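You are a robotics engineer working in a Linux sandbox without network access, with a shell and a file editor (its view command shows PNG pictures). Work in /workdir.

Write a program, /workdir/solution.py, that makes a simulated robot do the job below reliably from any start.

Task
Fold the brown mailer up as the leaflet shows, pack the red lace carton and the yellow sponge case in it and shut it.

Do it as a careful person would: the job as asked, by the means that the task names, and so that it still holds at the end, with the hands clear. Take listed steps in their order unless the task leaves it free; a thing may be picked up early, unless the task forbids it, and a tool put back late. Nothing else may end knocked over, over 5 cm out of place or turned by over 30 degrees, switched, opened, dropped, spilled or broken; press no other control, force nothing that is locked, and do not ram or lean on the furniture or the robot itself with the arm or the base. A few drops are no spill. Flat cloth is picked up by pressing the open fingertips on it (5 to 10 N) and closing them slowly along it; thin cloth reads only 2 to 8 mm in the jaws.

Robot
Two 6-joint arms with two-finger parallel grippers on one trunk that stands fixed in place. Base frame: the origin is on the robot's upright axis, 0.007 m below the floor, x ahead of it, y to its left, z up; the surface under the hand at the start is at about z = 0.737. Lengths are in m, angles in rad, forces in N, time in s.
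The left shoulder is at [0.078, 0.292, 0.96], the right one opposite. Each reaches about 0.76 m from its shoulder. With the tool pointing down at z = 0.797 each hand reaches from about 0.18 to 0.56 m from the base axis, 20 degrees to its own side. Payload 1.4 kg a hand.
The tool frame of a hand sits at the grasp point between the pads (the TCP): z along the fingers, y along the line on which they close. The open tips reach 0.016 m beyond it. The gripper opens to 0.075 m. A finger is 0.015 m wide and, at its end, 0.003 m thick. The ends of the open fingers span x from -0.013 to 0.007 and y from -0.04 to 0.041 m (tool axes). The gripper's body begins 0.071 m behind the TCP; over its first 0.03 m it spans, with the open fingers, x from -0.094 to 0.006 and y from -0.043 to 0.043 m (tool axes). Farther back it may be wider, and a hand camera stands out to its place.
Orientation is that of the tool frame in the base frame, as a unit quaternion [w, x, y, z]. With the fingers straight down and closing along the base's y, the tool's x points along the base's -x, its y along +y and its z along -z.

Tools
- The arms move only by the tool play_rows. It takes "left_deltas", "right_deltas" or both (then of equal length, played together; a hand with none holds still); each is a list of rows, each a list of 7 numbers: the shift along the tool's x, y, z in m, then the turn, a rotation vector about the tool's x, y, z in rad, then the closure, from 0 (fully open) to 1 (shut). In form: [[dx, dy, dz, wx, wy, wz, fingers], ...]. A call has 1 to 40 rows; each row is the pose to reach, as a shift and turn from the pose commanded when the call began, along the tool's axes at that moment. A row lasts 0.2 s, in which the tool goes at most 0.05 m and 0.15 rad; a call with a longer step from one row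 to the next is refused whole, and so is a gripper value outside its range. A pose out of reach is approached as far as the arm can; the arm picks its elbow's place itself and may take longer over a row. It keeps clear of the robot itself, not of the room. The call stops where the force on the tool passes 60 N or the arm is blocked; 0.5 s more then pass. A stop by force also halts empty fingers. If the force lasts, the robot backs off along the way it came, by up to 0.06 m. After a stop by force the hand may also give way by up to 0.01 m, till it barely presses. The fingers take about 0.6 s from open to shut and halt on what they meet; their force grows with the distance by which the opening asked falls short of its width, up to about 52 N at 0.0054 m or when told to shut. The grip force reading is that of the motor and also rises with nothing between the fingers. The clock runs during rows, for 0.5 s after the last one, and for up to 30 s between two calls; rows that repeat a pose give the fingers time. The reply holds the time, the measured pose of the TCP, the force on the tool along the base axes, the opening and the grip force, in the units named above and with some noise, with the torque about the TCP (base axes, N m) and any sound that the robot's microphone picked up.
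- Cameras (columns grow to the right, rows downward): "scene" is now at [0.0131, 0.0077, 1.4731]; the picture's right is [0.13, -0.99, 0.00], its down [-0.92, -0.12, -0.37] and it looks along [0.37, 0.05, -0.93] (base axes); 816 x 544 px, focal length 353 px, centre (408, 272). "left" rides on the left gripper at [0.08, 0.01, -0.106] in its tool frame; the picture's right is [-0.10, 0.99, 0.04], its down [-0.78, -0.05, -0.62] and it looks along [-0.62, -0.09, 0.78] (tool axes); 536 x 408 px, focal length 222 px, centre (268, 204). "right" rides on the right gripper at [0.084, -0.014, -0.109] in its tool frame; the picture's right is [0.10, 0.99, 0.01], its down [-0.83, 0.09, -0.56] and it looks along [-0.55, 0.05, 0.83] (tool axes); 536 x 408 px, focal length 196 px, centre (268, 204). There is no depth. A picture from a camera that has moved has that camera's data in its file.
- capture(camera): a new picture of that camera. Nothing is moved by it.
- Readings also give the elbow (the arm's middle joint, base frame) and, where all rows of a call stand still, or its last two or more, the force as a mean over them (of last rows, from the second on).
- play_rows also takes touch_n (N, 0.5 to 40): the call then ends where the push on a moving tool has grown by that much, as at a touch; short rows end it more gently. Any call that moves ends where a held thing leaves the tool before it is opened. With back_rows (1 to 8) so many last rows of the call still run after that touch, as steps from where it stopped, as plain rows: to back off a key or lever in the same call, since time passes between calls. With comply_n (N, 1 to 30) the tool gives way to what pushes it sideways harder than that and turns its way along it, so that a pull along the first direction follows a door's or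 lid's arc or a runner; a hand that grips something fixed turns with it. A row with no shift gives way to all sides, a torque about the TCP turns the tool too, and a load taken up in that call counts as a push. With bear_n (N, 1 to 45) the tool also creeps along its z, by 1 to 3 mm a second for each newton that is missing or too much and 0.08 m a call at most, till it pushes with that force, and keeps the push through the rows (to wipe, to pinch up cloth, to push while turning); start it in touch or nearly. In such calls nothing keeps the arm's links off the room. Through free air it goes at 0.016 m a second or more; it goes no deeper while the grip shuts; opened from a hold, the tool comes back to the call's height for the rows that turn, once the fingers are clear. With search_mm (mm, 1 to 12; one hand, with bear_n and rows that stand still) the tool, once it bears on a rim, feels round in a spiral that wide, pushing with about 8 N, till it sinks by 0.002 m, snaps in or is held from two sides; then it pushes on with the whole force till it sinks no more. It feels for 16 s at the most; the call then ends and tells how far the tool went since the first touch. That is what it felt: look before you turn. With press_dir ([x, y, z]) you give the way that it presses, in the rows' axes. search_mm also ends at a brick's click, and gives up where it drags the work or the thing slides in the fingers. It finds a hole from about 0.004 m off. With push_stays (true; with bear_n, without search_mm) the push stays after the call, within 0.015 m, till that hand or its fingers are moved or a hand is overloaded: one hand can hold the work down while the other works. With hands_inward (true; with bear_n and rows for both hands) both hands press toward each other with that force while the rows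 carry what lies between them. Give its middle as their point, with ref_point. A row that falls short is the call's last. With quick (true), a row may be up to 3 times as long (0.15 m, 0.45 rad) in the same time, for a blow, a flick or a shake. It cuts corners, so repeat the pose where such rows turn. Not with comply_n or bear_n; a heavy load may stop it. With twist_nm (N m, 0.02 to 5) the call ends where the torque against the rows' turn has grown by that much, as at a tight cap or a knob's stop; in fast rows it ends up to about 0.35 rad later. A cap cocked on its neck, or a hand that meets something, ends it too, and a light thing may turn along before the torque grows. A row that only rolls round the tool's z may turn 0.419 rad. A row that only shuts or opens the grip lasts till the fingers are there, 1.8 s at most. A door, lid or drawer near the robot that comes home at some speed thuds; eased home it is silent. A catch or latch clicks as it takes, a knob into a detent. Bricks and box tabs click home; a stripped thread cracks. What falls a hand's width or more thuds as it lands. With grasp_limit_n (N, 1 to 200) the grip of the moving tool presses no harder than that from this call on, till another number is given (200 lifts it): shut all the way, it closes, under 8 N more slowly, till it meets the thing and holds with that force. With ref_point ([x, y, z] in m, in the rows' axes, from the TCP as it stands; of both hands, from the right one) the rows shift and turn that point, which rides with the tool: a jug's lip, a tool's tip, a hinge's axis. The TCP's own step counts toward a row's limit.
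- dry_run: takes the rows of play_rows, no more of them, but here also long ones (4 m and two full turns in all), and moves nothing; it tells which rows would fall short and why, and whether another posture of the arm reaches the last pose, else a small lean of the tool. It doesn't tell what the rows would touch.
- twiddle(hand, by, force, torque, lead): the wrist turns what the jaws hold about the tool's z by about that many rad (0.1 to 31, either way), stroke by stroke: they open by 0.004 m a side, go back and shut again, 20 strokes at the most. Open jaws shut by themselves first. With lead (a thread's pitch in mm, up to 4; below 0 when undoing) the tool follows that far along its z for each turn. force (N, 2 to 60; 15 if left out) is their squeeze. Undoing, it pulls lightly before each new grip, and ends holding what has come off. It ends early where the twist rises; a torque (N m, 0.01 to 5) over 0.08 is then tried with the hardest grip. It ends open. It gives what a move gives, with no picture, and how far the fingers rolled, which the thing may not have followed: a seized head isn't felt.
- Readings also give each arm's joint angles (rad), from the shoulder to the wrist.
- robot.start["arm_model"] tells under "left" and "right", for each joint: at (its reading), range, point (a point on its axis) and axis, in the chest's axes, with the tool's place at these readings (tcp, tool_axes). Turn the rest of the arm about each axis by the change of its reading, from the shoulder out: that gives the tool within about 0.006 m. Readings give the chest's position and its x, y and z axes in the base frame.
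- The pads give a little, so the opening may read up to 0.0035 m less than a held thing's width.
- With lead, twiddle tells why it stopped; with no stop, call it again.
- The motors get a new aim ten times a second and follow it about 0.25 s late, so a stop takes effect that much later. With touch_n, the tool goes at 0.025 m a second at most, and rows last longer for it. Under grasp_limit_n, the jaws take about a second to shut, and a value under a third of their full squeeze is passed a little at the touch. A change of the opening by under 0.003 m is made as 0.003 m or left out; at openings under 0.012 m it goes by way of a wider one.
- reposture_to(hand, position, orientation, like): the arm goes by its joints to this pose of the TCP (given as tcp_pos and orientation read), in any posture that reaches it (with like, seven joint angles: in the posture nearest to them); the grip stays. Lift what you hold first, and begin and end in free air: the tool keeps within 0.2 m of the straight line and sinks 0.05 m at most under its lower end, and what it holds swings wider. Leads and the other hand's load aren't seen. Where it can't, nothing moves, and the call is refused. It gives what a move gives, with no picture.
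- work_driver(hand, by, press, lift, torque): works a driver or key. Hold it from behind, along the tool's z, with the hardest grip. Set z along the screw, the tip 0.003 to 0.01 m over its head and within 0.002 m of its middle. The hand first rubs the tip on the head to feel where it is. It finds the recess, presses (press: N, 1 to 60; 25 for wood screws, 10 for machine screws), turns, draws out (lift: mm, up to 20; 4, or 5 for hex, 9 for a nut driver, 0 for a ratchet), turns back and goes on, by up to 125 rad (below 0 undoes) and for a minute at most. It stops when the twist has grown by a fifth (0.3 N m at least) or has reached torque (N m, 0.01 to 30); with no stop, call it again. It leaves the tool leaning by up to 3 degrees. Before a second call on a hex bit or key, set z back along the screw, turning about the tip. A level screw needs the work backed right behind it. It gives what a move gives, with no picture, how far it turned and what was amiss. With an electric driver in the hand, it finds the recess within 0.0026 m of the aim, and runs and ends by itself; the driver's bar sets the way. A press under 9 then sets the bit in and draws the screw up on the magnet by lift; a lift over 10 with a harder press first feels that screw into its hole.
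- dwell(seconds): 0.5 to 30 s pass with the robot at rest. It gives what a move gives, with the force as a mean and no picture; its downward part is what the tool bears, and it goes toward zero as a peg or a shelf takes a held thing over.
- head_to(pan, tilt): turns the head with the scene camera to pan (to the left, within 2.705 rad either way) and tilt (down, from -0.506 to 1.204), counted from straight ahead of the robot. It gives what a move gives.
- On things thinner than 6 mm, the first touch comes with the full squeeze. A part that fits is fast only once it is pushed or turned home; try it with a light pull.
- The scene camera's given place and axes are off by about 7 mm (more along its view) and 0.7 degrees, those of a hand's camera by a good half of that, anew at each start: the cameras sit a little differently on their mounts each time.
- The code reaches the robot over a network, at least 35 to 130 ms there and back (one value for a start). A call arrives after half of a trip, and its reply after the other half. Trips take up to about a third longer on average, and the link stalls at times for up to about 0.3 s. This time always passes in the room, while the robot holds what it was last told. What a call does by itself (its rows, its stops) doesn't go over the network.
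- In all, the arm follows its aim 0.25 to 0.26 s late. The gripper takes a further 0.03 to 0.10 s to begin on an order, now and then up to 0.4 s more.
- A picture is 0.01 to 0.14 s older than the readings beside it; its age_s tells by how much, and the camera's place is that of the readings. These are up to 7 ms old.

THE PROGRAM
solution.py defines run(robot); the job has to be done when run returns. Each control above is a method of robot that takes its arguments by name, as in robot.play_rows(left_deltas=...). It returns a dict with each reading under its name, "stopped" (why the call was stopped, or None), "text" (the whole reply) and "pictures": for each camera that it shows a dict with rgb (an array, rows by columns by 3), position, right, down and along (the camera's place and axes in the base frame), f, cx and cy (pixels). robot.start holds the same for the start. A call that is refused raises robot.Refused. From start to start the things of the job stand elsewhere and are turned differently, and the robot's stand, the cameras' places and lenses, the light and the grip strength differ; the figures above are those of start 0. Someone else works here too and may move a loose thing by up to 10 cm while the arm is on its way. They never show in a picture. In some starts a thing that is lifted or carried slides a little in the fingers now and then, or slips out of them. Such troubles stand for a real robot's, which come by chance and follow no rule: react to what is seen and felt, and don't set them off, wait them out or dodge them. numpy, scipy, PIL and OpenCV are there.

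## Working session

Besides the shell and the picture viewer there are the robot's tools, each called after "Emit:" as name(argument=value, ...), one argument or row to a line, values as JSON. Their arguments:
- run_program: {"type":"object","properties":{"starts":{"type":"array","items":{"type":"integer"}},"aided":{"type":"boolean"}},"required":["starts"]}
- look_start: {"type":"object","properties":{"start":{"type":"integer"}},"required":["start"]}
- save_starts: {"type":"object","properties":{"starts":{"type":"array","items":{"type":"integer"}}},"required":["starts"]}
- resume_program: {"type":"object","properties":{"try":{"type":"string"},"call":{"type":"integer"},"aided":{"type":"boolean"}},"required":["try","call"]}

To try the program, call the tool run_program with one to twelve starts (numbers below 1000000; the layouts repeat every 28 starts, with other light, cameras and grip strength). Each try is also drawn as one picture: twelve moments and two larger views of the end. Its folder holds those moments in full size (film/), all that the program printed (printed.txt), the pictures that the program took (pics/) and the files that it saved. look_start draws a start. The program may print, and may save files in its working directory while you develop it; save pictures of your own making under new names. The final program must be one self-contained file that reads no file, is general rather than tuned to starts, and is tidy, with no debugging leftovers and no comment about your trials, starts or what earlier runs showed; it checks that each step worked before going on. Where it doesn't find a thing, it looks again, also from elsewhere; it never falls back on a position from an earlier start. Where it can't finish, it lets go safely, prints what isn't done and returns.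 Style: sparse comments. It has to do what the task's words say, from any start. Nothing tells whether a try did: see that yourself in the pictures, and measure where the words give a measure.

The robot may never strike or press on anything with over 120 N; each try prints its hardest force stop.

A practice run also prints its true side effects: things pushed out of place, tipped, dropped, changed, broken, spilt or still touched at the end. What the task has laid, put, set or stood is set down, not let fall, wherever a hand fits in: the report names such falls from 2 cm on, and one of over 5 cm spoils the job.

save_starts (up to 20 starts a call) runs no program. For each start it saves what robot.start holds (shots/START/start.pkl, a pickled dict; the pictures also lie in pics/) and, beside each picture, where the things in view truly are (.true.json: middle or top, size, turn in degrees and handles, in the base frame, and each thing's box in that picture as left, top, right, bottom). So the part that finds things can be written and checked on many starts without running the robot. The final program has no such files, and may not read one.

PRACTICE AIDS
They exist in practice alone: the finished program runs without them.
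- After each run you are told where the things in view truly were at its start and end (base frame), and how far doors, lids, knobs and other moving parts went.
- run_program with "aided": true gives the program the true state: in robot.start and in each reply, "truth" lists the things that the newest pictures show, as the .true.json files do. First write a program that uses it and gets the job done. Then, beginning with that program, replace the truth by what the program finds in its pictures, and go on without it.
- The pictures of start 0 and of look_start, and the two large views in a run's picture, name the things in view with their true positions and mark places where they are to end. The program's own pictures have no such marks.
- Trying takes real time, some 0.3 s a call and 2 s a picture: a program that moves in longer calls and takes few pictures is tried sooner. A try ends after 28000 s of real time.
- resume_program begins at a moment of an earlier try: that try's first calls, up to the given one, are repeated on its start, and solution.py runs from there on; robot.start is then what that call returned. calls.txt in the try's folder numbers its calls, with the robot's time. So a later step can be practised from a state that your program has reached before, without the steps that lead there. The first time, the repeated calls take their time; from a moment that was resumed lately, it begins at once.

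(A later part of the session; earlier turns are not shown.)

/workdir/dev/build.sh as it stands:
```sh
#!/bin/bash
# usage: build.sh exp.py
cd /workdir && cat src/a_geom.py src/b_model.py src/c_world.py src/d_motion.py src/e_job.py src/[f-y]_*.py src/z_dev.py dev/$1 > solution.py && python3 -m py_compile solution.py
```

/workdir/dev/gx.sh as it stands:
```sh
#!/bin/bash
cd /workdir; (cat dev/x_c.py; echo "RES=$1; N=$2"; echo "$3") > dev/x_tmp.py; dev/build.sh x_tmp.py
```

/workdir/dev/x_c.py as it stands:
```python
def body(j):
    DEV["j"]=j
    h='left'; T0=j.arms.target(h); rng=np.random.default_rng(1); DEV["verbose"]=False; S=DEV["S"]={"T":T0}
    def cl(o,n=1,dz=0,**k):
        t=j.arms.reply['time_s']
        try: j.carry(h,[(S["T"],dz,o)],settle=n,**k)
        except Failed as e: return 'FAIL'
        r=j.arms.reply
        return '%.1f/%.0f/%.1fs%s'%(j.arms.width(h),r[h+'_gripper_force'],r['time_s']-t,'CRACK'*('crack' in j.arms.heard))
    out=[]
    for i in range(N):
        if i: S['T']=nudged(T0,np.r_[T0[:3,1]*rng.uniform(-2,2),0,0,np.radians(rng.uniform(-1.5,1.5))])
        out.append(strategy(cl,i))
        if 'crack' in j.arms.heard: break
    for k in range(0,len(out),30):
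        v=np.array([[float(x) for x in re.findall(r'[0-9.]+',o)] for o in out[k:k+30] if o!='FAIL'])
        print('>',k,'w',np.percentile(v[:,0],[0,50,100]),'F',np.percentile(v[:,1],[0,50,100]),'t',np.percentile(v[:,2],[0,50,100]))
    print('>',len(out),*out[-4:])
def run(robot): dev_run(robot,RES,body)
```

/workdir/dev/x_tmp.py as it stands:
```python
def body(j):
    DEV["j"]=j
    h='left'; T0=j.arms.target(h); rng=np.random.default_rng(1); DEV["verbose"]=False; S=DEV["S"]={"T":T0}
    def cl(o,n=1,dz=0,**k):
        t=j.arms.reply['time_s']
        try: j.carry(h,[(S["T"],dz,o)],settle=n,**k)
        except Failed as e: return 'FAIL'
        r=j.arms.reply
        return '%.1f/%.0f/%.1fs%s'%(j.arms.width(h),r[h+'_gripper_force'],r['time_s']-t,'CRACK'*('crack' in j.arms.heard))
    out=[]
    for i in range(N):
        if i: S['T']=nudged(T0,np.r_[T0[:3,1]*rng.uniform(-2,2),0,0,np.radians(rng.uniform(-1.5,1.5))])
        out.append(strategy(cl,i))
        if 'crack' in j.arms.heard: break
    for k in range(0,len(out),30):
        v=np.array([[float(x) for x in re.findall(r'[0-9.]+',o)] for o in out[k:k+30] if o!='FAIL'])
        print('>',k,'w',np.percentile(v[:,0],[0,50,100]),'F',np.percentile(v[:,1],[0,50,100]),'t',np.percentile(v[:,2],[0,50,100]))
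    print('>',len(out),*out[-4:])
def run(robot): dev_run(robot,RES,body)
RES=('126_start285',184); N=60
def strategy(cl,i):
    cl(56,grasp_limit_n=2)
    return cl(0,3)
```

Emit:
resume_program(
  try="126_start285",
  call=184,
  aided=true,
)

```text
start 285: the program ran to its end; ended at 682 s after 120 calls; force stops 0; side effects: lace carton is still touched; picture: runs/130_start285/film.png
truly, at the start (base frame, m): brown mailer middle [0.338, -0.094, 0.727], turned -143.0 degrees; red lace carton middle [0.392, 0.267, 0.734], turned 66.0 degrees; brown mailer inside top [0.34, -0.097, 0.728], turned -143.0 degrees; yellow sponge case middle [0.331, -0.421, 0.734], turned 40.0 degrees; brown mailer left front ear middle [0.387, 0.065, 0.727], turned to -0.0 degrees (shut 90.0, open 0.0); brown mailer front wall middle [0.279, -0.016, 0.727], turned to 0.0 degrees (shut 90.0, open 0.0); brown mailer left outer wall middle [0.449, -0.009, 0.727], turned to 0.0 degrees (shut 90.0, open 0.0); brown mailer left wall top middle [0.477, 0.012, 0.727], turned to 0.0 degrees (shut 90.0, open 0.0); brown mailer right back ear middle [0.288, -0.252, 0.727], turned to 0.0 degrees (shut 90.0, open 0.0); brown mailer left inner wall middle [0.504, 0.032, 0.727], turned to 0.0 degrees (shut 90.0, open 0.0); brown mailer right lid wing middle [0.36, -0.323, 0.727], turned to 0.0 degrees (shut 90.0, open 0.0); brown mailer right outer wall middle [0.226, -0.178, 0.727], turned to 0.0 degrees (shut 90.0, open 0.0); brown mailer right wall top middle [0.198, -0.199, 0.727], turned to 0.0 degrees (shut 90.0, open 0.0); brown mailer right front ear middle [0.172, -0.098, 0.727], turned to -0.0 degrees (shut 90.0, open 0.0); brown mailer back wall middle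 [0.397, -0.172, 0.727], turned to -0.0 degrees (shut 90.0, open 0.0); brown mailer right inner wall middle [0.171, -0.22, 0.727], turned to 0.0 degrees (shut 90.0, open 0.0)
truly, at the end (base frame, m): brown mailer middle [0.379, -0.065, 0.727], turned -92.0 degrees; red lace carton middle [0.392, 0.268, 0.735], turned 66.0 degrees; brown mailer inside top [0.383, -0.065, 0.728], turned -92.0 degrees; yellow sponge case middle [0.331, -0.421, 0.734], turned 40.0 degrees; brown mailer left outer wall middle [0.382, 0.043, 0.759], turned to 89.6 degrees (shut 90.0, open 0.0); brown mailer left inner wall middle [0.382, 0.036, 0.759], turned to 88.2 degrees (shut 90.0, open 0.0); brown mailer left wall top middle [0.382, 0.04, 0.79], turned to 91.1 degrees (shut 90.0, open 0.0); brown mailer left lid wing middle [0.451, 0.053, 0.857], turned to 0.4 degrees (shut 90.0, open 0.0); lace stud middle [0.634, 0.217, 0.742], turned -95.0 degrees; lace stud middle [0.638, 0.259, 0.742], turned -95.0 degrees; lace stud middle [0.642, 0.301, 0.742], turned -95.0 degrees; lace stud middle [0.646, 0.343, 0.742], turned -95.0 degrees; orange elastic lace middle [0.665, 0.215, 0.742]; orange elastic lace middle [0.669, 0.256, 0.742]; lace holder middle [0.669, 0.256, 0.732], turned -95.0 degrees; orange elastic lace middle [0.673, 0.298, 0.742]
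truly, parts that move: brown mailer left front ear turns from 90 (shut) to 0 (open) degrees: -0 at the start, -0 to -0 on the way, -0 at the end; brown mailer front wall turns from 90 (shut) to 0 (open) degrees: 0 at the start, 0 to 0 on the way, 0 at the end; brown mailer left outer wall turns from 90 (shut) to 0 (open) degrees: 0 at the start, 0 to 89.6 on the way, 89.6 at the end; brown mailer left wall top turns from 90 (shut) to 0 (open) degrees: 0 at the start, 0 to 91.1 on the way, 91.1 at the end; brown mailer right back ear turns from 90 (shut) to 0 (open) degrees: 0 at the start, 0 to 0 on the way, 0 at the end; brown mailer left inner wall turns from 90 (shut) to 0 (open) degrees: 0 at the start, 0 to 88.2 on the way, 88.2 at the end; brown mailer right lid wing turns from 90 (shut) to 0 (open) degrees: 0 at the start, 0 to 0 on the way, 0 at the end; brown mailer right outer wall turns from 90 (shut) to 0 (open) degrees: 0 at the start, 0 to 0 on the way, 0 at the end
```

```bash
cd /workdir && grep "^>" runs/130_start285/log.txt
```

```text
> 0 w [42.6 43.3 46. ] F [2. 5. 7.] t [2.4 2.7 3. ]
> 30 w [42.4 42.6 43.3] F [2. 6. 7.] t [2.6 2.8 3. ]
> 60 42.6/7/2.9s 42.6/6/3.0s 42.9/2/2.7s 42.4/6/2.6s
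```

```bash
cd /workdir && dev/gx.sh "('105_start155',181)" 1 "def strategy(cl,i):
    j=DEV['j']; S=DEV['S']; T0=S['T']; u=np.cross(T0[:3,1],(0,0,1))
    for d in (0,8,-8,20,-20,40,-40):
        cl(70); S['T']=pose(u*d)@T0; cl(70); out=[]
        for o in (43,40,0,0):
            cl(56); j.arms.slipped=False; out.append(cl(o,6)+'L'*j.arms.slipped); j.arms.heard=''
        print('>',d,*out)
    print('>',[t for t in j.arms.reply.get('truth',[]) if 'carton' in t['name']])
    return cl(70)"
```

```text
(no output)
```

Emit:
resume_program(
  try="105_start155",
  call=181,
  aided=true,
)

```text
start 155: the program ran to its end; ended at 525 s after 71 calls; force stops 0; side effects: none; picture: runs/131_start155/film.png
truly, at the start (base frame, m): brown mailer middle [0.36, -0.061, 0.74], turned -104.0 degrees; red lace carton middle [0.372, 0.286, 0.747], turned 100.0 degrees; brown mailer inside top [0.364, -0.062, 0.741], turned -104.0 degrees; yellow sponge case middle [0.391, -0.431, 0.747], turned -21.0 degrees; brown mailer left front ear middle [0.298, 0.093, 0.74], turned to -0.0 degrees (shut 90.0, open 0.0); brown mailer front wall middle [0.265, -0.038, 0.74], turned to 0.0 degrees (shut 90.0, open 0.0); brown mailer left outer wall middle [0.393, 0.075, 0.74], turned to 0.0 degrees (shut 90.0, open 0.0); brown mailer left wall top middle [0.401, 0.109, 0.74], turned to 0.0 degrees (shut 90.0, open 0.0); brown mailer left inner wall middle [0.409, 0.143, 0.74], turned to 0.0 degrees (shut 90.0, open 0.0); brown mailer left back ear middle [0.486, 0.048, 0.74], turned to 0.0 degrees (shut 90.0, open 0.0); brown mailer right front ear middle [0.234, -0.169, 0.74], turned to -0.0 degrees (shut 90.0, open 0.0); brown mailer back wall middle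 [0.455, -0.084, 0.74], turned to -0.0 degrees (shut 90.0, open 0.0); brown mailer right outer wall middle [0.327, -0.197, 0.74], turned to 0.0 degrees (shut 90.0, open 0.0); brown mailer right inner wall middle [0.311, -0.264, 0.74], turned to 0.0 degrees (shut 90.0, open 0.0); brown mailer right wall top middle [0.319, -0.231, 0.74], turned to 0.0 degrees (shut 90.0, open 0.0); brown mailer left lid wing middle [0.579, 0.01, 0.74], turned to 0.0 degrees (shut 90.0, open 0.0)
truly, at the end (base frame, m): brown mailer middle [0.392, -0.03, 0.74], turned -92.0 degrees; red lace carton middle [0.37, 0.286, 0.747], turned 97.0 degrees; brown mailer inside top [0.396, -0.03, 0.741], turned -92.0 degrees; yellow sponge case middle [0.391, -0.431, 0.747], turned -21.0 degrees; brown mailer left outer wall middle [0.396, 0.079, 0.772], turned to 89.6 degrees (shut 90.0, open 0.0); brown mailer left wall top middle [0.396, 0.075, 0.803], turned to 91.1 degrees (shut 90.0, open 0.0); brown mailer left inner wall middle [0.396, 0.071, 0.772], turned to 88.2 degrees (shut 90.0, open 0.0); lace stud middle [0.631, 0.24, 0.755], turned -85.0 degrees; brown mailer left lid wing middle [0.465, 0.088, 0.87], turned to 0.5 degrees (shut 90.0, open 0.0); lace holder middle [0.654, 0.327, 0.745], turned -85.0 degrees; orange elastic lace middle [0.662, 0.243, 0.755]; brown mailer right wall top middle [0.389, -0.135, 0.803], turned to 91.4 degrees (shut 90.0, open 0.0); brown mailer right lid wing middle [0.458, -0.153, 0.87], turned to 0.0 degrees (shut 90.0, open 0.0); brown mailer right outer wall middle [0.389, -0.138, 0.772], turned to 89.6 degrees (shut 90.0, open 0.0); brown mailer right inner wall middle [0.389, -0.131, 0.772], turned to 87.9 degrees (shut 90.0, open 0.0); brown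 mailer front wall middle [0.325, -0.028, 0.771], turned to 89.0 degrees (shut 90.0, open 0.0)
truly, parts that move: brown mailer left front ear turns from 90 (shut) to 0 (open) degrees: -0 at the start, -0 to -0 on the way, -0 at the end; brown mailer front wall turns from 90 (shut) to 0 (open) degrees: 0 at the start, 0 to 89 on the way, 89 at the end; brown mailer left outer wall turns from 90 (shut) to 0 (open) degrees: 0 at the start, 0 to 89.6 on the way, 89.6 at the end; brown mailer left wall top turns from 90 (shut) to 0 (open) degrees: 0 at the start, 0 to 91.1 on the way, 91.1 at the end; brown mailer left inner wall turns from 90 (shut) to 0 (open) degrees: 0 at the start, 0 to 88.2 on the way, 88.2 at the end; brown mailer left back ear turns from 90 (shut) to 0 (open) degrees: 0 at the start, 0 to 0 on the way, 0 at the end; brown mailer right front ear turns from 90 (shut) to 0 (open) degrees: -0 at the start, -0 to -0 on the way, -0 at the end; brown mailer back wall turns from 90 (shut) to 0 (open) degrees: -0 at the start, -0 to 89 on the way, 89 at the end
```

```bash
cd /workdir && grep "^>" runs/131_start155/log.txt | cut -c1-300
```

```text
> 0 45.1/19/2.1s 45.0/39/2.1s 44.8/50/2.6s 45.0/50/2.7s
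> 8 45.1/22/2.1s 45.3/48/2.4s 45.3/50/2.6s 45.1/49/2.6s
> -8 45.1/19/2.2s 44.5/42/2.2s 44.5/49/2.6s 44.5/48/2.6s
> 20 45.1/19/2.4s 44.5/42/2.1s 44.5/48/2.6s 44.5/48/2.6s
> -20 45.1/19/2.0s 44.6/38/2.1s 44.5/48/2.5s 44.5/49/2.6s
> 40 45.0/14/2.1s 44.5/39/2.1s 44.5/48/2.6s 44.5/49/2.6s
> -40 45.1/18/2.4s 44.8/43/2.2s 45.4/51/2.8s 45.4/50/2.5s
> [{'name': 'red lace carton', 'centre': [0.369, 0.286, 0.748], 'size': [0.11, 0.046, 0.018], 'yaw': 97.0, 'tilt': 0, 'foot_top_z': [0.739, 0.757]}]
> 0 w [69.6 69.6 69.6] F [0. 0. 0.] t [1.4 1.4 1.4]
> 1 69.6/0/1.4s
```

```bash
cd /workdir && dev/gx.sh "('126_start285',184)" 1 "def strategy(cl,i):
    j=DEV['j']; S=DEV['S']; T0=S['T']
    for a in (46.3,46.8,47.5,48.5,50,52):
        out=[]
        for r in range(12):
            cl(56,grasp_limit_n=2); p=cl(a,1).split('/')[0]; j.arms.slipped=False
            out.append(p+'>'+cl(0,3).rsplit('/',1)[0]+'C'*('crack' in j.arms.heard)+'L'*j.arms.slipped); j.arms.heard=''
        print('>',a,*out)
    return cl(60)"
```

```text
(no output)
```

Emit:
resume_program(
  try="126_start285",
  call=184,
  aided=true,
)

```text
start 285: the program ran to its end; ended at 795 s after 217 calls; force stops 0; side effects: none; picture: runs/132_start285/film.png
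truly, at the start (base frame, m): brown mailer middle [0.338, -0.094, 0.727], turned -143.0 degrees; red lace carton middle [0.392, 0.267, 0.734], turned 66.0 degrees; brown mailer inside top [0.34, -0.097, 0.728], turned -143.0 degrees; yellow sponge case middle [0.331, -0.421, 0.734], turned 40.0 degrees; brown mailer left front ear middle [0.387, 0.065, 0.727], turned to -0.0 degrees (shut 90.0, open 0.0); brown mailer front wall middle [0.279, -0.016, 0.727], turned to 0.0 degrees (shut 90.0, open 0.0); brown mailer left outer wall middle [0.449, -0.009, 0.727], turned to 0.0 degrees (shut 90.0, open 0.0); brown mailer left wall top middle [0.477, 0.012, 0.727], turned to 0.0 degrees (shut 90.0, open 0.0); brown mailer right back ear middle [0.288, -0.252, 0.727], turned to 0.0 degrees (shut 90.0, open 0.0); brown mailer left inner wall middle [0.504, 0.032, 0.727], turned to 0.0 degrees (shut 90.0, open 0.0); brown mailer right lid wing middle [0.36, -0.323, 0.727], turned to 0.0 degrees (shut 90.0, open 0.0); brown mailer right outer wall middle [0.226, -0.178, 0.727], turned to 0.0 degrees (shut 90.0, open 0.0); brown mailer right wall top middle [0.198, -0.199, 0.727], turned to 0.0 degrees (shut 90.0, open 0.0); brown mailer right front ear middle [0.172, -0.098, 0.727], turned to -0.0 degrees (shut 90.0, open 0.0); brown mailer back wall middle [0.397, -0.172, 0.727], turned to -0.0 degrees (shut 90.0, open 0.0); brown mailer right inner wall middle [0.171, -0.22, 0.727], turned to 0.0 degrees (shut 90.0, open 0.0)
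truly, at the end (base frame, m): brown mailer middle [0.379, -0.065, 0.727], turned -92.0 degrees; red lace carton middle [0.392, 0.267, 0.734], turned 67.0 degrees; brown mailer inside top [0.383, -0.065, 0.728], turned -92.0 degrees; yellow sponge case middle [0.331, -0.421, 0.734], turned 40.0 degrees; brown mailer left outer wall middle [0.382, 0.043, 0.759], turned to 89.6 degrees (shut 90.0, open 0.0); brown mailer left inner wall middle [0.382, 0.036, 0.759], turned to 88.2 degrees (shut 90.0, open 0.0); brown mailer left wall top middle [0.382, 0.04, 0.79], turned to 91.1 degrees (shut 90.0, open 0.0); brown mailer left lid wing middle [0.451, 0.053, 0.857], turned to 0.4 degrees (shut 90.0, open 0.0); lace stud middle [0.634, 0.217, 0.742], turned -95.0 degrees; lace stud middle [0.638, 0.259, 0.742], turned -95.0 degrees; lace stud middle [0.642, 0.301, 0.742], turned -95.0 degrees; lace stud middle [0.646, 0.343, 0.742], turned -95.0 degrees; orange elastic lace middle [0.665, 0.215, 0.742]; orange elastic lace middle [0.669, 0.256, 0.742]; lace holder middle [0.669, 0.256, 0.732], turned -95.0 degrees; orange elastic lace middle [0.673, 0.298, 0.742]
truly, parts that move: brown mailer left front ear turns from 90 (shut) to 0 (open) degrees: -0 at the start, -0 to -0 on the way, -0 at the end; brown mailer front wall turns from 90 (shut) to 0 (open) degrees: 0 at the start, 0 to 0 on the way, 0 at the end; brown mailer left outer wall turns from 90 (shut) to 0 (open) degrees: 0 at the start, 0 to 89.6 on the way, 89.6 at the end; brown mailer left wall top turns from 90 (shut) to 0 (open) degrees: 0 at the start, 0 to 91.1 on the way, 91.1 at the end; brown mailer right back ear turns from 90 (shut) to 0 (open) degrees: 0 at the start, 0 to 0 on the way, 0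 at the end; brown mailer left inner wall turns from 90 (shut) to 0 (open) degrees: 0 at the start, 0 to 88.2 on the way, 88.2 at the end; brown mailer right lid wing turns from 90 (shut) to 0 (open) degrees: 0 at the start, 0 to 0 on the way, 0 at the end; brown mailer right outer wall turns from 90 (shut) to 0 (open) degrees: 0 at the start, 0 to 0 on the way, 0 at the end
```

```bash
cd /workdir && grep "^>" runs/132_start285/log.txt | cut -c1-300
```

```text
> 46.3 45.8>45.8/2 46.0>46.0/1 46.5>44.6/6 46.7>44.3/4 46.4>43.9/6 46.9>44.3/2 44.5>43.9/6 45.8>43.9/6 46.9>44.3/2 44.5>43.5/7 46.5>43.5/6 46.5>43.9/2
> 46.8 47.1>43.1/6 46.2>43.5/3 46.7>42.9/6 46.9>42.9/7 46.9>42.8/6 46.9>42.8/6 46.7>42.8/6 46.7>42.6/6 46.5>42.6/6 46.5>42.6/6 45.4>42.9/2 46.9>42.6/7
> 47.5 47.5>42.6/6 45.4>42.9/2 46.9>42.6/6 47.7>42.6/5 46.7>42.6/6 47.5>42.6/6 46.5>42.9/3 47.1>42.6/6 47.7>42.6/5 46.5>42.9/2 46.9>42.6/7 47.5>42.6/5
> 48.5 46.5>42.6/6 47.5>42.6/6 46.5>42.6/6 46.5>42.8/4 48.6>42.9/1 46.9>42.4/6 46.4>42.4/6 47.3>42.6/6 46.5>42.4/6 47.3>42.6/5 47.5>42.6/6 47.5>42.6/5
> 50 50.5>42.6/5 49.6>42.4/6 49.4>42.4/6 50.3>42.4/6 50.3>42.6/5 50.7>42.6/5 50.5>42.6/6 50.5>42.6/5 50.5>42.6/6 49.6>42.4/6 50.3>42.4/5 50.3>42.6/5
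> 52 50.5>42.6/5 50.5>42.6/6 50.5>42.6/6 52.4>42.8/2 52.8>42.4/6 50.3>42.4/6 50.3>42.4/6 50.3>42.4/6 50.3>42.4/6 52.4>42.4/6 52.4>42.4/6 50.3>42.4/5
> 0 w [60.4 60.4 60.4] F [0. 0. 0.] t [1.6 1.6 1.6]
> 1 60.4/0/1.6s
```

```bash
cd /workdir && dev/gx.sh "('126_start285',184)" 1 "def strategy(cl,i):
    j=DEV['j']; S=DEV['S']; T0=S['T']; rng=np.random.default_rng(0)
    for o in (46.1,45.9,45.7,45.5):
        v=[]
        for r in range(70):
            S['T']=nudged(T0,np.r_[T0[:3,1]*rng.uniform(-1.5,1.5),0,0,np.radians(rng.uniform(-1,1))])
            cl(56); cl(o,1); v.append((j.arms.width('left'),j.arms.reply['left_gripper_force']))
            if 'crack' in j.arms.heard: break
        v=np.array(v)
        print('>',o,len(v),'F',np.histogram(v[:,1],[0,1,1.8,5,8,20,99])[0],'w',np.percentile(v[:,0],[0,25,50,75,100]),j.arms.heard)
        if 'crack' in j.arms.heard: break
    return cl(60)"
```

```text
(no output)
```

Emit:
resume_program(
  try="126_start285",
  call=184,
  aided=true,
)

```text
start 285: the program ran to its end; ended at 799 s after 291 calls; force stops 0; side effects: lace carton broken; picture: runs/133_start285/film.png
truly, at the start (base frame, m): brown mailer middle [0.338, -0.094, 0.727], turned -143.0 degrees; red lace carton middle [0.392, 0.267, 0.734], turned 66.0 degrees; brown mailer inside top [0.34, -0.097, 0.728], turned -143.0 degrees; yellow sponge case middle [0.331, -0.421, 0.734], turned 40.0 degrees; brown mailer left front ear middle [0.387, 0.065, 0.727], turned to -0.0 degrees (shut 90.0, open 0.0); brown mailer front wall middle [0.279, -0.016, 0.727], turned to 0.0 degrees (shut 90.0, open 0.0); brown mailer left outer wall middle [0.449, -0.009, 0.727], turned to 0.0 degrees (shut 90.0, open 0.0); brown mailer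 left wall top middle [0.477, 0.012, 0.727], turned to 0.0 degrees (shut 90.0, open 0.0); brown mailer right back ear middle [0.288, -0.252, 0.727], turned to 0.0 degrees (shut 90.0, open 0.0); brown mailer left inner wall middle [0.504, 0.032, 0.727], turned to 0.0 degrees (shut 90.0, open 0.0); brown mailer right lid wing middle [0.36, -0.323, 0.727], turned to 0.0 degrees (shut 90.0, open 0.0); brown mailer right outer wall middle [0.226, -0.178, 0.727], turned to 0.0 degrees (shut 90.0, open 0.0); brown mailer right wall top middle [0.198, -0.199, 0.727], turned to 0.0 degrees (shut 90.0, open 0.0); brown mailer right front ear middle [0.172, -0.098, 0.727], turned to -0.0 degrees (shut 90.0, open 0.0); brown mailer back wall middle [0.397, -0.172, 0.727], turned to -0.0 degrees (shut 90.0, open 0.0); brown mailer right inner wall middle [0.171, -0.22, 0.727], turned to 0.0 degrees (shut 90.0, open 0.0)
truly, at the end (base frame, m): brown mailer middle [0.379, -0.065, 0.727], turned -92.0 degrees; red lace carton middle [0.391, 0.268, 0.734], turned 67.0 degrees; brown mailer inside top [0.383, -0.065, 0.728], turned -92.0 degrees; yellow sponge case middle [0.331, -0.421, 0.734], turned 40.0 degrees; brown mailer left outer wall middle [0.382, 0.043, 0.759], turned to 89.6 degrees (shut 90.0, open 0.0); brown mailer left inner wall middle [0.382, 0.036, 0.759], turned to 88.2 degrees (shut 90.0, open 0.0); brown mailer left wall top middle [0.382, 0.04, 0.79], turned to 91.1 degrees (shut 90.0, open 0.0); brown mailer left lid wing middle [0.451, 0.053, 0.857], turned to 0.4 degrees (shut 90.0, open 0.0); lace stud middle [0.638, 0.259, 0.742], turned -95.0 degrees; lace stud middle [0.634, 0.217, 0.742], turned -95.0 degrees; lace stud middle [0.642, 0.301, 0.742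], turned -95.0 degrees; lace stud middle [0.646, 0.343, 0.742], turned -95.0 degrees; orange elastic lace middle [0.669, 0.256, 0.742]; orange elastic lace middle [0.665, 0.215, 0.742]; lace holder middle [0.669, 0.256, 0.732], turned -95.0 degrees; orange elastic lace middle [0.673, 0.298, 0.742]
truly, parts that move: brown mailer left front ear turns from 90 (shut) to 0 (open) degrees: -0 at the start, -0 to -0 on the way, -0 at the end; brown mailer front wall turns from 90 (shut) to 0 (open) degrees: 0 at the start, 0 to 0 on the way, 0 at the end; brown mailer left outer wall turns from 90 (shut) to 0 (open) degrees: 0 at the start, 0 to 89.6 on the way, 89.6 at the end; brown mailer left wall top turns from 90 (shut) to 0 (open) degrees: 0 at the start, 0 to 91.1 on the way, 91.1 at the end; brown mailer right back ear turns from 90 (shut) to 0 (open) degrees: 0 at the start, 0 to 0 on the way, 0 at the end; brown mailer left inner wall turns from 90 (shut) to 0 (open) degrees: 0 at the start, 0 to 88.2 on the way, 88.2 at the end; brown mailer right lid wing turns from 90 (shut) to 0 (open) degrees: 0 at the start, 0 to 0 on the way, 0 at the end; brown mailer right outer wall turns from 90 (shut) to 0 (open) degrees: 0 at the start, 0 to 0 on the way, 0 at the end
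```

```bash
cd /workdir && grep "^>" runs/133_start285/log.txt | cut -c1-300; sed -i "s/RES=('126_start285',184)/RES=('105_start152',200)/" dev/x_tmp.py; dev/build.sh x_tmp.py
```

```text
> 46.1 70 F [69  1  0  0  0  0] w [46.  46.4 46.4 46.4 46.4] 
> 45.9 70 F [66  2  2  0  0  0] w [45.8 46.2 46.4 46.4 46.4] 
> 45.7 5 F [2 2 1 0 0 0] w [45.6 45.8 46.  46.  46.2] heard: crack
> 0 w [59.7 59.7 59.7] F [0. 0. 0.] t [1.2 1.2 1.2]
> 1 59.7/0/1.2sCRACK
```

Emit:
resume_program(
  try="105_start152",
  call=200,
  aided=true,
)

```text
start 152: the program ran to its end; ended at 976 s after 381 calls; force stops 0; side effects: lace carton broken; picture: runs/134_start152/film.png
truly, at the start (base frame, m): brown mailer middle [0.397, 0.002, 0.733], turned -72.0 degrees; red lace carton middle [0.347, 0.332, 0.74], turned -83.0 degrees; brown mailer inside top [0.401, 0.003, 0.734], turned -72.0 degrees; yellow sponge case middle [0.35, -0.339, 0.74], turned -41.0 degrees; brown mailer right front ear middle [0.348, -0.157, 0.733], turned to -0.0 degrees (shut 90.0, open 0.0); brown mailer front wall middle [0.304, -0.029, 0.733], turned to 0.0 degrees (shut 90.0, open 0.0); brown mailer right outer wall middle [0.441, -0.131, 0.733], turned to 0.0 degrees (shut 90.0, open 0.0); brown mailer right wall top middle [0.452, -0.164, 0.733], turned to 0.0 degrees (shut 90.0, open 0.0); brown mailer right inner wall middle [0.463, -0.197, 0.733], turned to 0.0 degrees (shut 90.0, open 0.0); brown mailer left wall top middle [0.342, 0.168, 0.733], turned to 0.0 degrees (shut 90.0, open 0.0); brown mailer left inner wall middle [0.331, 0.2, 0.733], turned to 0.0 degrees (shut 90.0, open 0.0); brown mailer left outer wall middle [0.353, 0.135, 0.733], turned to 0.0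 degrees (shut 90.0, open 0.0); brown mailer left front ear middle [0.263, 0.099, 0.733], turned to -0.0 degrees (shut 90.0, open 0.0); brown mailer right back ear middle [0.531, -0.096, 0.733], turned to 0.0 degrees (shut 90.0, open 0.0); brown mailer back wall middle [0.49, 0.033, 0.733], turned to -0.0 degrees (shut 90.0, open 0.0); brown mailer left back ear middle [0.446, 0.16, 0.733], turned to 0.0 degrees (shut 90.0, open 0.0)
truly, at the end (base frame, m): brown mailer middle [0.406, -0.011, 0.733], turned -89.0 degrees; red lace carton middle [0.352, 0.301, 0.74], turned -83.0 degrees; brown mailer inside top [0.41, -0.01, 0.734], turned -89.0 degrees; yellow sponge case middle [0.35, -0.339, 0.74], turned -41.0 degrees; brown mailer left front ear middle [0.366, 0.094, 0.763], turned to 89.6 degrees (shut 90.0, open 0.0); brown mailer left outer wall middle [0.404, 0.098, 0.764], turned to 89.6 degrees (shut 90.0, open 0.0); brown mailer left wall top middle [0.404, 0.095, 0.796], turned to 89.8 degrees (shut 90.0, open 0.0); brown mailer left inner wall middle [0.404, 0.091, 0.765], turned to 89.5 degrees (shut 90.0, open 0.0); brown mailer left back ear middle [0.441, 0.095, 0.763], turned to 89.6 degrees (shut 90.0, open 0.0); brown mailer left lid wing middle [0.473, 0.111, 0.862], turned to 0.0 degrees (shut 90.0, open 0.0); lace stud middle [0.59, 0.493, 0.748], turned -84.0 degrees; lace holder middle [0.629, 0.412, 0.738], turned -85.0 degrees; brown mailer right front ear middle [0.37, -0.116, 0.763], turned to 89.6 degrees (shut 90.0, open 0.0); brown mailer right wall top middle [0.408, -0.116, 0.796], turned to 90.9 degrees (shut 90.0, open 0.0); brown mailer right lid wing middle [0.477, -0.13, 0.862], turned to 0.3 degrees (shut 90.0, open 0.0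); brown mailer front wall middle [0.338, -0.012, 0.764], turned to 88.8 degrees (shut 90.0, open 0.0)
truly, parts that move: brown mailer right front ear turns from 90 (shut) to 0 (open) degrees: -0 at the start, -62.9 to 148.1 on the way, 89.6 at the end; brown mailer front wall turns from 90 (shut) to 0 (open) degrees: 0 at the start, 0 to 156.2 on the way, 88.8 at the end; brown mailer right outer wall turns from 90 (shut) to 0 (open) degrees: 0 at the start, -0.2 to 90.4 on the way, 89.6 at the end; brown mailer right wall top turns from 90 (shut) to 0 (open) degrees: 0 at the start, 0 to 98.9 on the way, 90.9 at the end; brown mailer right inner wall turns from 90 (shut) to 0 (open) degrees: 0 at the start, 0 to 108.1 on the way, 88.4 at the end; brown mailer left wall top turns from 90 (shut) to 0 (open) degrees: 0 at the start, -0.1 to 91.2 on the way, 89.8 at the end; brown mailer left inner wall turns from 90 (shut) to 0 (open) degrees: 0 at the start, 0 to 110.7 on the way, 89.5 at the end; brown mailer left outer wall turns from 90 (shut) to 0 (open) degrees: 0 at the start, -0.1 to 90.3 on the way, 89.6 at the end
```

```bash
cd /workdir && grep "^>" runs/134_start152/log.txt | cut -c1-300
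```

```text
> 46.1 70 F [69  1  0  0  0  0] w [46.1 46.4 46.4 46.4 46.6] 
> 45.9 70 F [67  1  1  0  1  0] w [45.1 46.2 46.2 46.2 46.2] 
> 45.7 50 F [37  0  1  0 12  0] w [45.1 45.8 46.1 46.1 46.2] heard: crack
> 0 w [59.8 59.8 59.8] F [0. 0. 0.] t [1.3 1.3 1.3]
> 1 59.8/0/1.3sCRACK
```

```bash
cd /workdir && cp /tmp/solution_124.py /workdir/solution.py && cmp /tmp/solution_124.py solution.py && python3 -m py_compile solution.py && wc -l solution.py && grep -n "open(\|np.load\|pickle\|imread\|imwrite\|truth\|DEV" solution.py | head; cat dev/final.sh; ls
```

```text
1417 solution.py
#!/bin/bash
cd /workdir && cat src/[a-i]_*.py src/j_main.txt | grep -v '# DEV' > solution.py && python3 -m py_compile solution.py && wc solution.py
__pycache__
dev
pics
runs
shots
solution.py
src
start0
```

```bash
cd /workdir && sed -n 1,60p solution.py && echo ... && tail -90 solution.py && grep -n "#" solution.py | head -80
```

```text
"""Folds the mailer, packs the carton and the case in it and shuts it.

Lengths are in mm; poses are 4x4 matrices. The box frame has its origin on the
table under the middle of the mailer's floor, X to the right, Y toward the lid.
"""
import re

import cv2
import numpy as np
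from scipy.ndimage import map_coordinates
from scipy.optimize import least_squares
from scipy.spatial.transform import Rotation

HANDS = ("left", "right")
SIDE = {"left": -1, "right": 1}
OTHER = {"left": "right", "right": "left"}
MAX_OPENING = 75.0
ITEMS = {"carton": (46, 110, 18), "case": (48, 96, 18)}


class Failed(Exception):
    pass


def sind(a):
    return np.sin(np.radians(a))


def cosd(a):
    return np.cos(np.radians(a))


def unit(v):
    return v / np.maximum(np.linalg.norm(v, axis=-1, keepdims=True), 1e-9)


def rot(v):
    return cv2.Rodrigues(np.array(v, float))[0]


def rotvec(R):
    return Rotation.from_matrix(R).as_rotvec()


def pose(p=(0, 0, 0), R=np.eye(3)):
    T = np.eye(4)
    T[:3, :3], T[:3, 3] = R, p
    return T


def inv(T):
    return pose(-T[:3, 3] @ T[:3, :3], T[:3, :3].T)


def apply(T, points):
    return np.asarray(points, float) @ T[:3, :3].T + T[:3, 3]


def planar(x, y, z, yaw):
    return pose((x, y, z), rot([0, 0, np.radians(yaw)]))
...

    def looks_shut(self, hand):
        lids = [{"lid": a} for a in (90, 81, 75, 65)]
        return self.see_lid(hand, 88, 92)[0] > 74 and self.world.likeliest(self.view(hand), lids) is lids[0]

    def shut_lid(self):
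        hand, R = self.near, aim(90, -35)
        lid, tuck = self.find_lid()
        if 28 < lid < 68:
            self.raise_lid(lid, tuck)
            self.world.expect("lid", 10, 6)
            lid, tuck = self.find_lid()
        if lid < 68:
            self.tuck_in(lid, tuck)
            self.survey({"lid": 88, "tuck": 92})
            if self.see_lid(hand, 84, 95)[0] < 72:
                raise Failed("the tuck came out again")
        self.go(hand, [((15, -45, 115), R, 0)])
        self.go(hand, [((15, -45, 66), R, 0), ((15, -45, 64), R, 0, (0, 0, -10))], 40, 20 + 100 * self.failures)
        height = self.tip(hand)[2, 3]
        self.go(hand, [((15, -45, 115), R, 0), SIDE_VIEW], 100)
        self.survey({"lid": 90, "tuck": 90})
        if height > 69 or not self.looks_shut(hand):
            raise Failed("the lid does not stay shut")

    def succeeds(self, action, *arguments):
        try:
            action(*arguments)
            return True
        except (Failed, self.robot.Refused) as trouble:
            self.trouble = trouble
            return False

    def let_go(self, hand):
        width, T = self.arms.width(hand), self.tip(hand)
        retreat = np.clip(130 - T[0, 3], 30, 150) if T[0, 2] < -0.5 else 30
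        self.release(hand, min(width + 45, MAX_OPENING) if width > 0.9 else 0, retreat)

    def look_around(self):
        self.park(*HANDS)
        self.survey(reach=240)
        self.leave(*HANDS)

    def back_off(self):
        """Lets go and takes both hands clear."""
        for _ in range(3):
            self.succeeds(self.go_both, {h: [(T[:3, 3], T[:3, :3], self.arms.opening[h])]
                                         for h in HANDS for T in [self.tip(h)]})
            hands = sorted(HANDS, key=self.arms.width, reverse=True)
            if all([self.succeeds(action, hand) for action in (self.let_go, self.leave) for hand in hands]):
                break
        if self.lost:
            self.succeeds(self.look_around)

    def attempt(self, step, *arguments):
        """Tries a step a few times; gives what went wrong, if it never worked."""
        for self.failures in range(4):
            if self.succeeds(step, *arguments):
                return None
            trouble = self.trouble
            self.back_off()
        return trouble

    def steps(self):
        return [("find the mailer", self.find_blank),
                ("calibrate the hands", self.calibrate),
                ("fold one back ear", lambda: self.fold_back_ear(self.lead)),
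                ("square the blank up", self.square_up),
                ("fold the other back ear", lambda: self.fold_back_ear(OTHER[self.lead])),
                ("raise the back wall", self.start_walls),
                ("raise the front wall", self.fold_front),
                ("turn the front ears in", self.turn_front_ears),
                ("lock one side wall", self.first_side),
                ("lock the other side wall", self.second_side),
                *[(f"pack the {item}", self.pack, item) for item in ITEMS],
                *[(f"fold the {h} wing", self.fold_wing, h) for h in HANDS],
                ("bend the tuck", self.bend_tuck),
                ("shut the lid", self.shut_lid)]


def run(robot):
    job = Job(robot)
    steps = job.steps()
    for done, (name, *step) in enumerate(steps):
        trouble = job.attempt(*step)
        if trouble:
            print(f"Could not {name}: {trouble}.")
            print("Not done:", "; ".join(left for left, *_ in steps[done:]))
            break
    job.succeeds(job.park, *HANDS)
72:# ---------------------------------------------------------------- the arms
171:# ---------------------------------------------------------------- the mailer
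268:# ---------------------------------------------------------------- seeing
580:# ---------------------------------------------------------------- moving
688:# ---------------------------------------------------------------- the job
```

Emit:
run_program(
  starts=[292,293,294,295,296,297,298,299,300,301,302,303],
)

```text
start 292: the program ran to its end; ended at 394 s after 165 calls; force stops 1, the hardest at 60 N; side effects: none; picture: runs/135_start292/film.png
truly, at the start (base frame, m): brown mailer middle [0.397, 0.002, 0.733], turned -72.0 degrees; red lace carton middle [0.347, 0.332, 0.74], turned -83.0 degrees; brown mailer inside top [0.401, 0.003, 0.734], turned -72.0 degrees; yellow sponge case middle [0.35, -0.339, 0.74], turned -41.0 degrees; brown mailer left inner wall middle [0.331, 0.2, 0.733], turned to 0.0 degrees (shut 90.0, open 0.0); brown mailer left wall top middle [0.342, 0.168, 0.733], turned to 0.0 degrees (shut 90.0, open 0.0); brown mailer left outer wall middle [0.353, 0.135, 0.733], turned to 0.0 degrees (shut 90.0, open 0.0); brown mailer left back ear middle [0.446, 0.16, 0.733], turned to 0.0 degrees (shut 90.0, open 0.0); brown mailer right front ear middle [0.348, -0.157, 0.733], turned to -0.0 degrees (shut 90.0, open 0.0); brown mailer left front ear middle [0.263, 0.099, 0.733], turned to -0.0 degrees (shut 90.0, open 0.0); brown mailer front wall middle [0.304, -0.029, 0.733], turned to 0.0 degrees (shut 90.0, open 0.0); brown mailer right outer wall middle [0.441, -0.131, 0.733], turned to 0.0 degrees (shut 90.0, open 0.0); brown mailer right wall top middle [0.452, -0.164, 0.733], turned to 0.0 degrees (shut 90.0, open 0.0); brown mailer left lid wing middle [0.545, 0.178, 0.733], turned to 0.0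 degrees (shut 90.0, open 0.0); brown mailer right inner wall middle [0.463, -0.197, 0.733], turned to 0.0 degrees (shut 90.0, open 0.0); brown mailer back wall middle [0.49, 0.033, 0.733], turned to -0.0 degrees (shut 90.0, open 0.0)
truly, at the end (base frame, m): brown mailer middle [0.394, 0.007, 0.733], turned -86.0 degrees; red lace carton middle [0.347, 0.332, 0.74], turned -83.0 degrees; brown mailer inside top [0.398, 0.008, 0.734], turned -86.0 degrees; yellow sponge case middle [0.35, -0.339, 0.74], turned -41.0 degrees; brown mailer left inner wall middle [0.378, 0.216, 0.733], turned to -0.0 degrees (shut 90.0, open 0.0); brown mailer right inner wall middle [0.411, -0.201, 0.733], turned to -0.1 degrees (shut 90.0, open 0.0); brown mailer left wall top middle [0.381, 0.182, 0.733], turned to -0.0 degrees (shut 90.0, open 0.0); brown mailer right wall top middle [0.408, -0.167, 0.733], turned to -0.1 degrees (shut 90.0, open 0.0); brown mailer left outer wall middle [0.383, 0.147, 0.733], turned to 0.2 degrees (shut 90.0, open 0.0); brown mailer left front ear middle [0.351, 0.11, 0.762], turned to 87.8 degrees (shut 90.0, open 0.0); lace stud middle [0.598, 0.409, 0.748], turned -84.0 degrees; lace stud middle [0.594, 0.451, 0.748], turned -84.0 degrees; brown mailer right front ear middle [0.367, -0.103, 0.762], turned to 84.1 degrees (shut 90.0, open 0.0); brown mailer right outer wall middle [0.405, -0.132, 0.733], turned to 0.5 degrees (shut 90.0, open 0.0); lace stud middle [0.602, 0.368, 0.748], turned -84.0 degrees; lace stud middle [0.59, 0.493, 0.748], turned -84.0 degrees
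truly, parts that move: brown mailer left inner wall turns from 90 (shut) to 0 (open) degrees: 0 at the start, 0 to 0 on the way, -0 at the end; brown mailer left wall top turns from 90 (shut) to 0 (open) degrees: 0 at the start, 0 to 0 on the way, -0 at the end; brown mailer left outer wall turns from 90 (shut) to 0 (open) degrees: 0 at the start, 0 to 1.1 on the way, 0.2 at the end; brown mailer left back ear turns from 90 (shut) to 0 (open) degrees: 0 at the start, 0 to 151.4 on the way, 87.4 at the end; brown mailer right front ear turns from 90 (shut) to 0 (open) degrees: -0 at the start, -53.8 to 146.5 on the way, 84.1 at the end; brown mailer left front ear turns from 90 (shut) to 0 (open) degrees: -0 at the start, -53.8 to 152.9 on the way, 87.8 at the end; brown mailer front wall turns from 90 (shut) to 0 (open) degrees: 0 at the start, 0 to 153.5 on the way, 91.9 at the end; brown mailer right outer wall turns from 90 (shut) to 0 (open) degrees: 0 at the start, -0.2 to 5.9 on the way, 0.5 at the end
Could not turn the front ears in: the left hand does not hold the front ear.
Not done: turn the front ears in; lock one side wall; lock the other side wall; pack the carton; pack the case; fold the left wing; fold the right wing; bend the tuck; shut the lid

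start 293: the program ran to its end; ended at 600 s after 279 calls; force stops 0; side effects: none; picture: runs/135_start293/film.png
truly, at the start (base frame, m): brown mailer middle [0.386, 0.013, 0.733], turned -95.0 degrees; red lace carton middle [0.41, 0.41, 0.741], turned 165.0 degrees; brown mailer inside top [0.39, 0.013, 0.735], turned -95.0 degrees; yellow sponge case middle [0.406, -0.316, 0.741], turned -24.0 degrees; brown mailer left front ear middle [0.302, 0.156, 0.733], turned to -0.0 degrees (shut 90.0, open 0.0); brown mailer left outer wall middle [0.399, 0.152, 0.733], turned to 0.0 degrees (shut 90.0, open 0.0); brown mailer right front ear middle [0.278, -0.113, 0.733], turned to -0.0 degrees (shut 90.0, open 0.0); brown mailer left wall top middle [0.402, 0.187, 0.733], turned to 0.0 degrees (shut 90.0, open 0.0); brown mailer left inner wall middle [0.405, 0.221, 0.733], turned to 0.0 degrees (shut 90.0, open 0.0); brown mailer front wall middle [0.289, 0.022, 0.733], turned to 0.0 degrees (shut 90.0, open 0.0); brown mailer right outer wall middle [0.374, -0.126, 0.733], turned to 0.0 degrees (shut 90.0, open 0.0); brown mailer right wall top middle [0.371, -0.161, 0.733], turned to 0.0 degrees (shut 90.0, open 0.0); brown mailer right inner wall middle [0.368, -0.195, 0.733], turned to 0.0 degrees (shut 90.0, open 0.0); brown mailer left back ear middle [0.495, 0.139, 0.733], turned to 0.0 degrees (shut 90.0, open 0.0); brown mailer back wall middle [0.484, 0.004, 0.733], turned to -0.0 degrees (shut 90.0, open 0.0); brown mailer right back ear middle [0.471, -0.13, 0.733], turned to 0.0 degrees (shut 90.0, open 0.0)
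truly, at the end (base frame, m): brown mailer left wall top middle [0.383, 0.104, 0.796], turned to 90.9 degrees (shut 90.0, open 0.0); brown mailer right wall top middle [0.4, -0.106, 0.796], turned to 91.0 degrees (shut 90.0, open 0.0); brown mailer left outer wall middle [0.383, 0.108, 0.765], turned to 89.6 degrees (shut 90.0, open 0.0); brown mailer left inner wall middle [0.383, 0.1, 0.765], turned to 88.5 degrees (shut 90.0, open 0.0); brown mailer left lid wing middle [0.383, 0.096, 0.77], turned to 89.9 degrees (shut 90.0, open 0.0); brown mailer right outer wall middle [0.401, -0.109, 0.765], turned to 89.6 degrees (shut 90.0, open 0.0); brown mailer right inner wall middle [0.4, -0.102, 0.765], turned to 88.4 degrees (shut 90.0, open 0.0); brown mailer right lid wing middle [0.399, -0.098, 0.77], turned to 89.6 degrees (shut 90.0, open 0.0); lace stud middle [0.693, 0.408, 0.749], turned -91.0 degrees; brown mailer lid middle [0.392, -0.001, 0.794], turned to 90.9 degrees (shut 90.0, open 0.0); lace stud middle [0.693, 0.366, 0.749], turned -91.0 degrees; brown mailer front wall middle [0.325, -0.006, 0.765], turned to 89.2 degrees (shut 90.0, open 0.0); brown mailer tuck flap middle [0.328, -0.006, 0.764], turned to 88.7 degrees (shut 90.0, open 0.0); lace stud middle [0.692, 0.324, 0.749], turned -91.0 degrees; lace stud middle [0.692, 0.282, 0.749], turned -91.0 degrees
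truly, parts that move: brown mailer left front ear turns from 90 (shut) to 0 (open) degrees: -0 at the start, -36.1 to 149 on the way, 89.6 at the end; brown mailer left outer wall turns from 90 (shut) to 0 (open) degrees: 0 at the start, 0 to 90.4 on the way, 89.6 at the end; brown mailer right front ear turns from 90 (shut) to 0 (open) degrees: -0 at the start, -36.1 to 147.1 on the way, 89.6 at the end; brown mailer left wall top turns from 90 (shut) to 0 (open) degrees: 0 at the start, 0 to 99.3 on the way, 90.9 at the end; brown mailer left inner wall turns from 90 (shut) to 0 (open) degrees: 0 at the start, 0 to 112 on the way, 88.5 at the end; brown mailer front wall turns from 90 (shut) to 0 (open) degrees: 0 at the start, 0 to 148.8 on the way, 89.2 at the end; brown mailer right outer wall turns from 90 (shut) to 0 (open) degrees: 0 at the start, -0.2 to 90.4 on the way, 89.6 at the end; brown mailer right wall top turns from 90 (shut) to 0 (open) degrees: 0 at the start, 0 to 98.7 on the way, 91 at the end

start 294: the program ran to its end; ended at 613 s after 283 calls; force stops 0; side effects: none; picture: runs/135_start294/film.png
truly, at the start (base frame, m): brown mailer middle [0.329, -0.085, 0.733], turned -99.0 degrees; red lace carton middle [0.373, 0.314, 0.741], turned 60.0 degrees; brown mailer inside top [0.333, -0.086, 0.735], turned -99.0 degrees; yellow sponge case middle [0.387, -0.413, 0.741], turned -34.0 degrees; brown mailer left front ear middle [0.255, 0.063, 0.733], turned to -0.0 degrees (shut 90.0, open 0.0); brown mailer left outer wall middle [0.351, 0.053, 0.733], turned to 0.0 degrees (shut 90.0, open 0.0); brown mailer left wall top middle [0.357, 0.087, 0.733], turned to 0.0 degrees (shut 90.0, open 0.0); brown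 mailer front wall middle [0.233, -0.07, 0.733], turned to 0.0 degrees (shut 90.0, open 0.0); brown mailer left inner wall middle [0.362, 0.121, 0.733], turned to 0.0 degrees (shut 90.0, open 0.0); brown mailer left back ear middle [0.446, 0.033, 0.733], turned to 0.0 degrees (shut 90.0, open 0.0); brown mailer back wall middle [0.426, -0.101, 0.733], turned to -0.0 degrees (shut 90.0, open 0.0); brown mailer right inner wall middle [0.297, -0.292, 0.733], turned to 0.0 degrees (shut 90.0, open 0.0); brown mailer right front ear middle [0.213, -0.203, 0.733], turned to -0.0 degrees (shut 90.0, open 0.0); brown mailer right wall top middle [0.302, -0.258, 0.733], turned to 0.0 degrees (shut 90.0, open 0.0); brown mailer right outer wall middle [0.307, -0.224, 0.733], turned to 0.0 degrees (shut 90.0, open 0.0); brown mailer left lid wing middle [0.542, 0.003, 0.733], turned to 0.0 degrees (shut 90.0, open 0.0)
truly, at the end (base frame, m): red lace carton middle [0.418, 0.028, 0.744], turned 1.0 degrees; brown mailer right wall top middle [0.412, -0.117, 0.796], turned to 91.1 degrees (shut 90.0, open 0.0); brown mailer right outer wall middle [0.412, -0.121, 0.765], turned to 89.6 degrees (shut 90.0, open 0.0); brown mailer right inner wall middle [0.411, -0.114, 0.765], turned to 88.3 degrees (shut 90.0, open 0.0); brown mailer right lid wing middle [0.411, -0.11, 0.77], turned to 89.1 degrees (shut 90.0, open 0.0); brown mailer left wall top middle [0.409, 0.093, 0.796], turned to 90.4 degrees (shut 90.0, open 0.0); brown mailer left outer wall middle [0.409, 0.096, 0.765], turned to 89.6 degrees (shut 90.0, open 0.0); brown mailer left inner wall middle [0.409, 0.089, 0.765], turned to 88.9 degrees (shut 90.0, open 0.0); lace stud middle [0.634, 0.345, 0.748], turned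 -89.0 degrees; lace stud middle [0.635, 0.303, 0.748], turned -89.0 degrees; lace stud middle [0.636, 0.261, 0.748], turned -89.0 degrees; orange elastic lace middle [0.665, 0.345, 0.748]; orange elastic lace middle [0.666, 0.303, 0.748]; lace stud middle [0.636, 0.219, 0.748], turned -89.0 degrees; brown mailer front wall middle [0.343, -0.013, 0.764], turned to 89.2 degrees (shut 90.0, open 0.0); brown mailer lid middle [0.41, -0.012, 0.794], turned to 90.9 degrees (shut 90.0, open 0.0)
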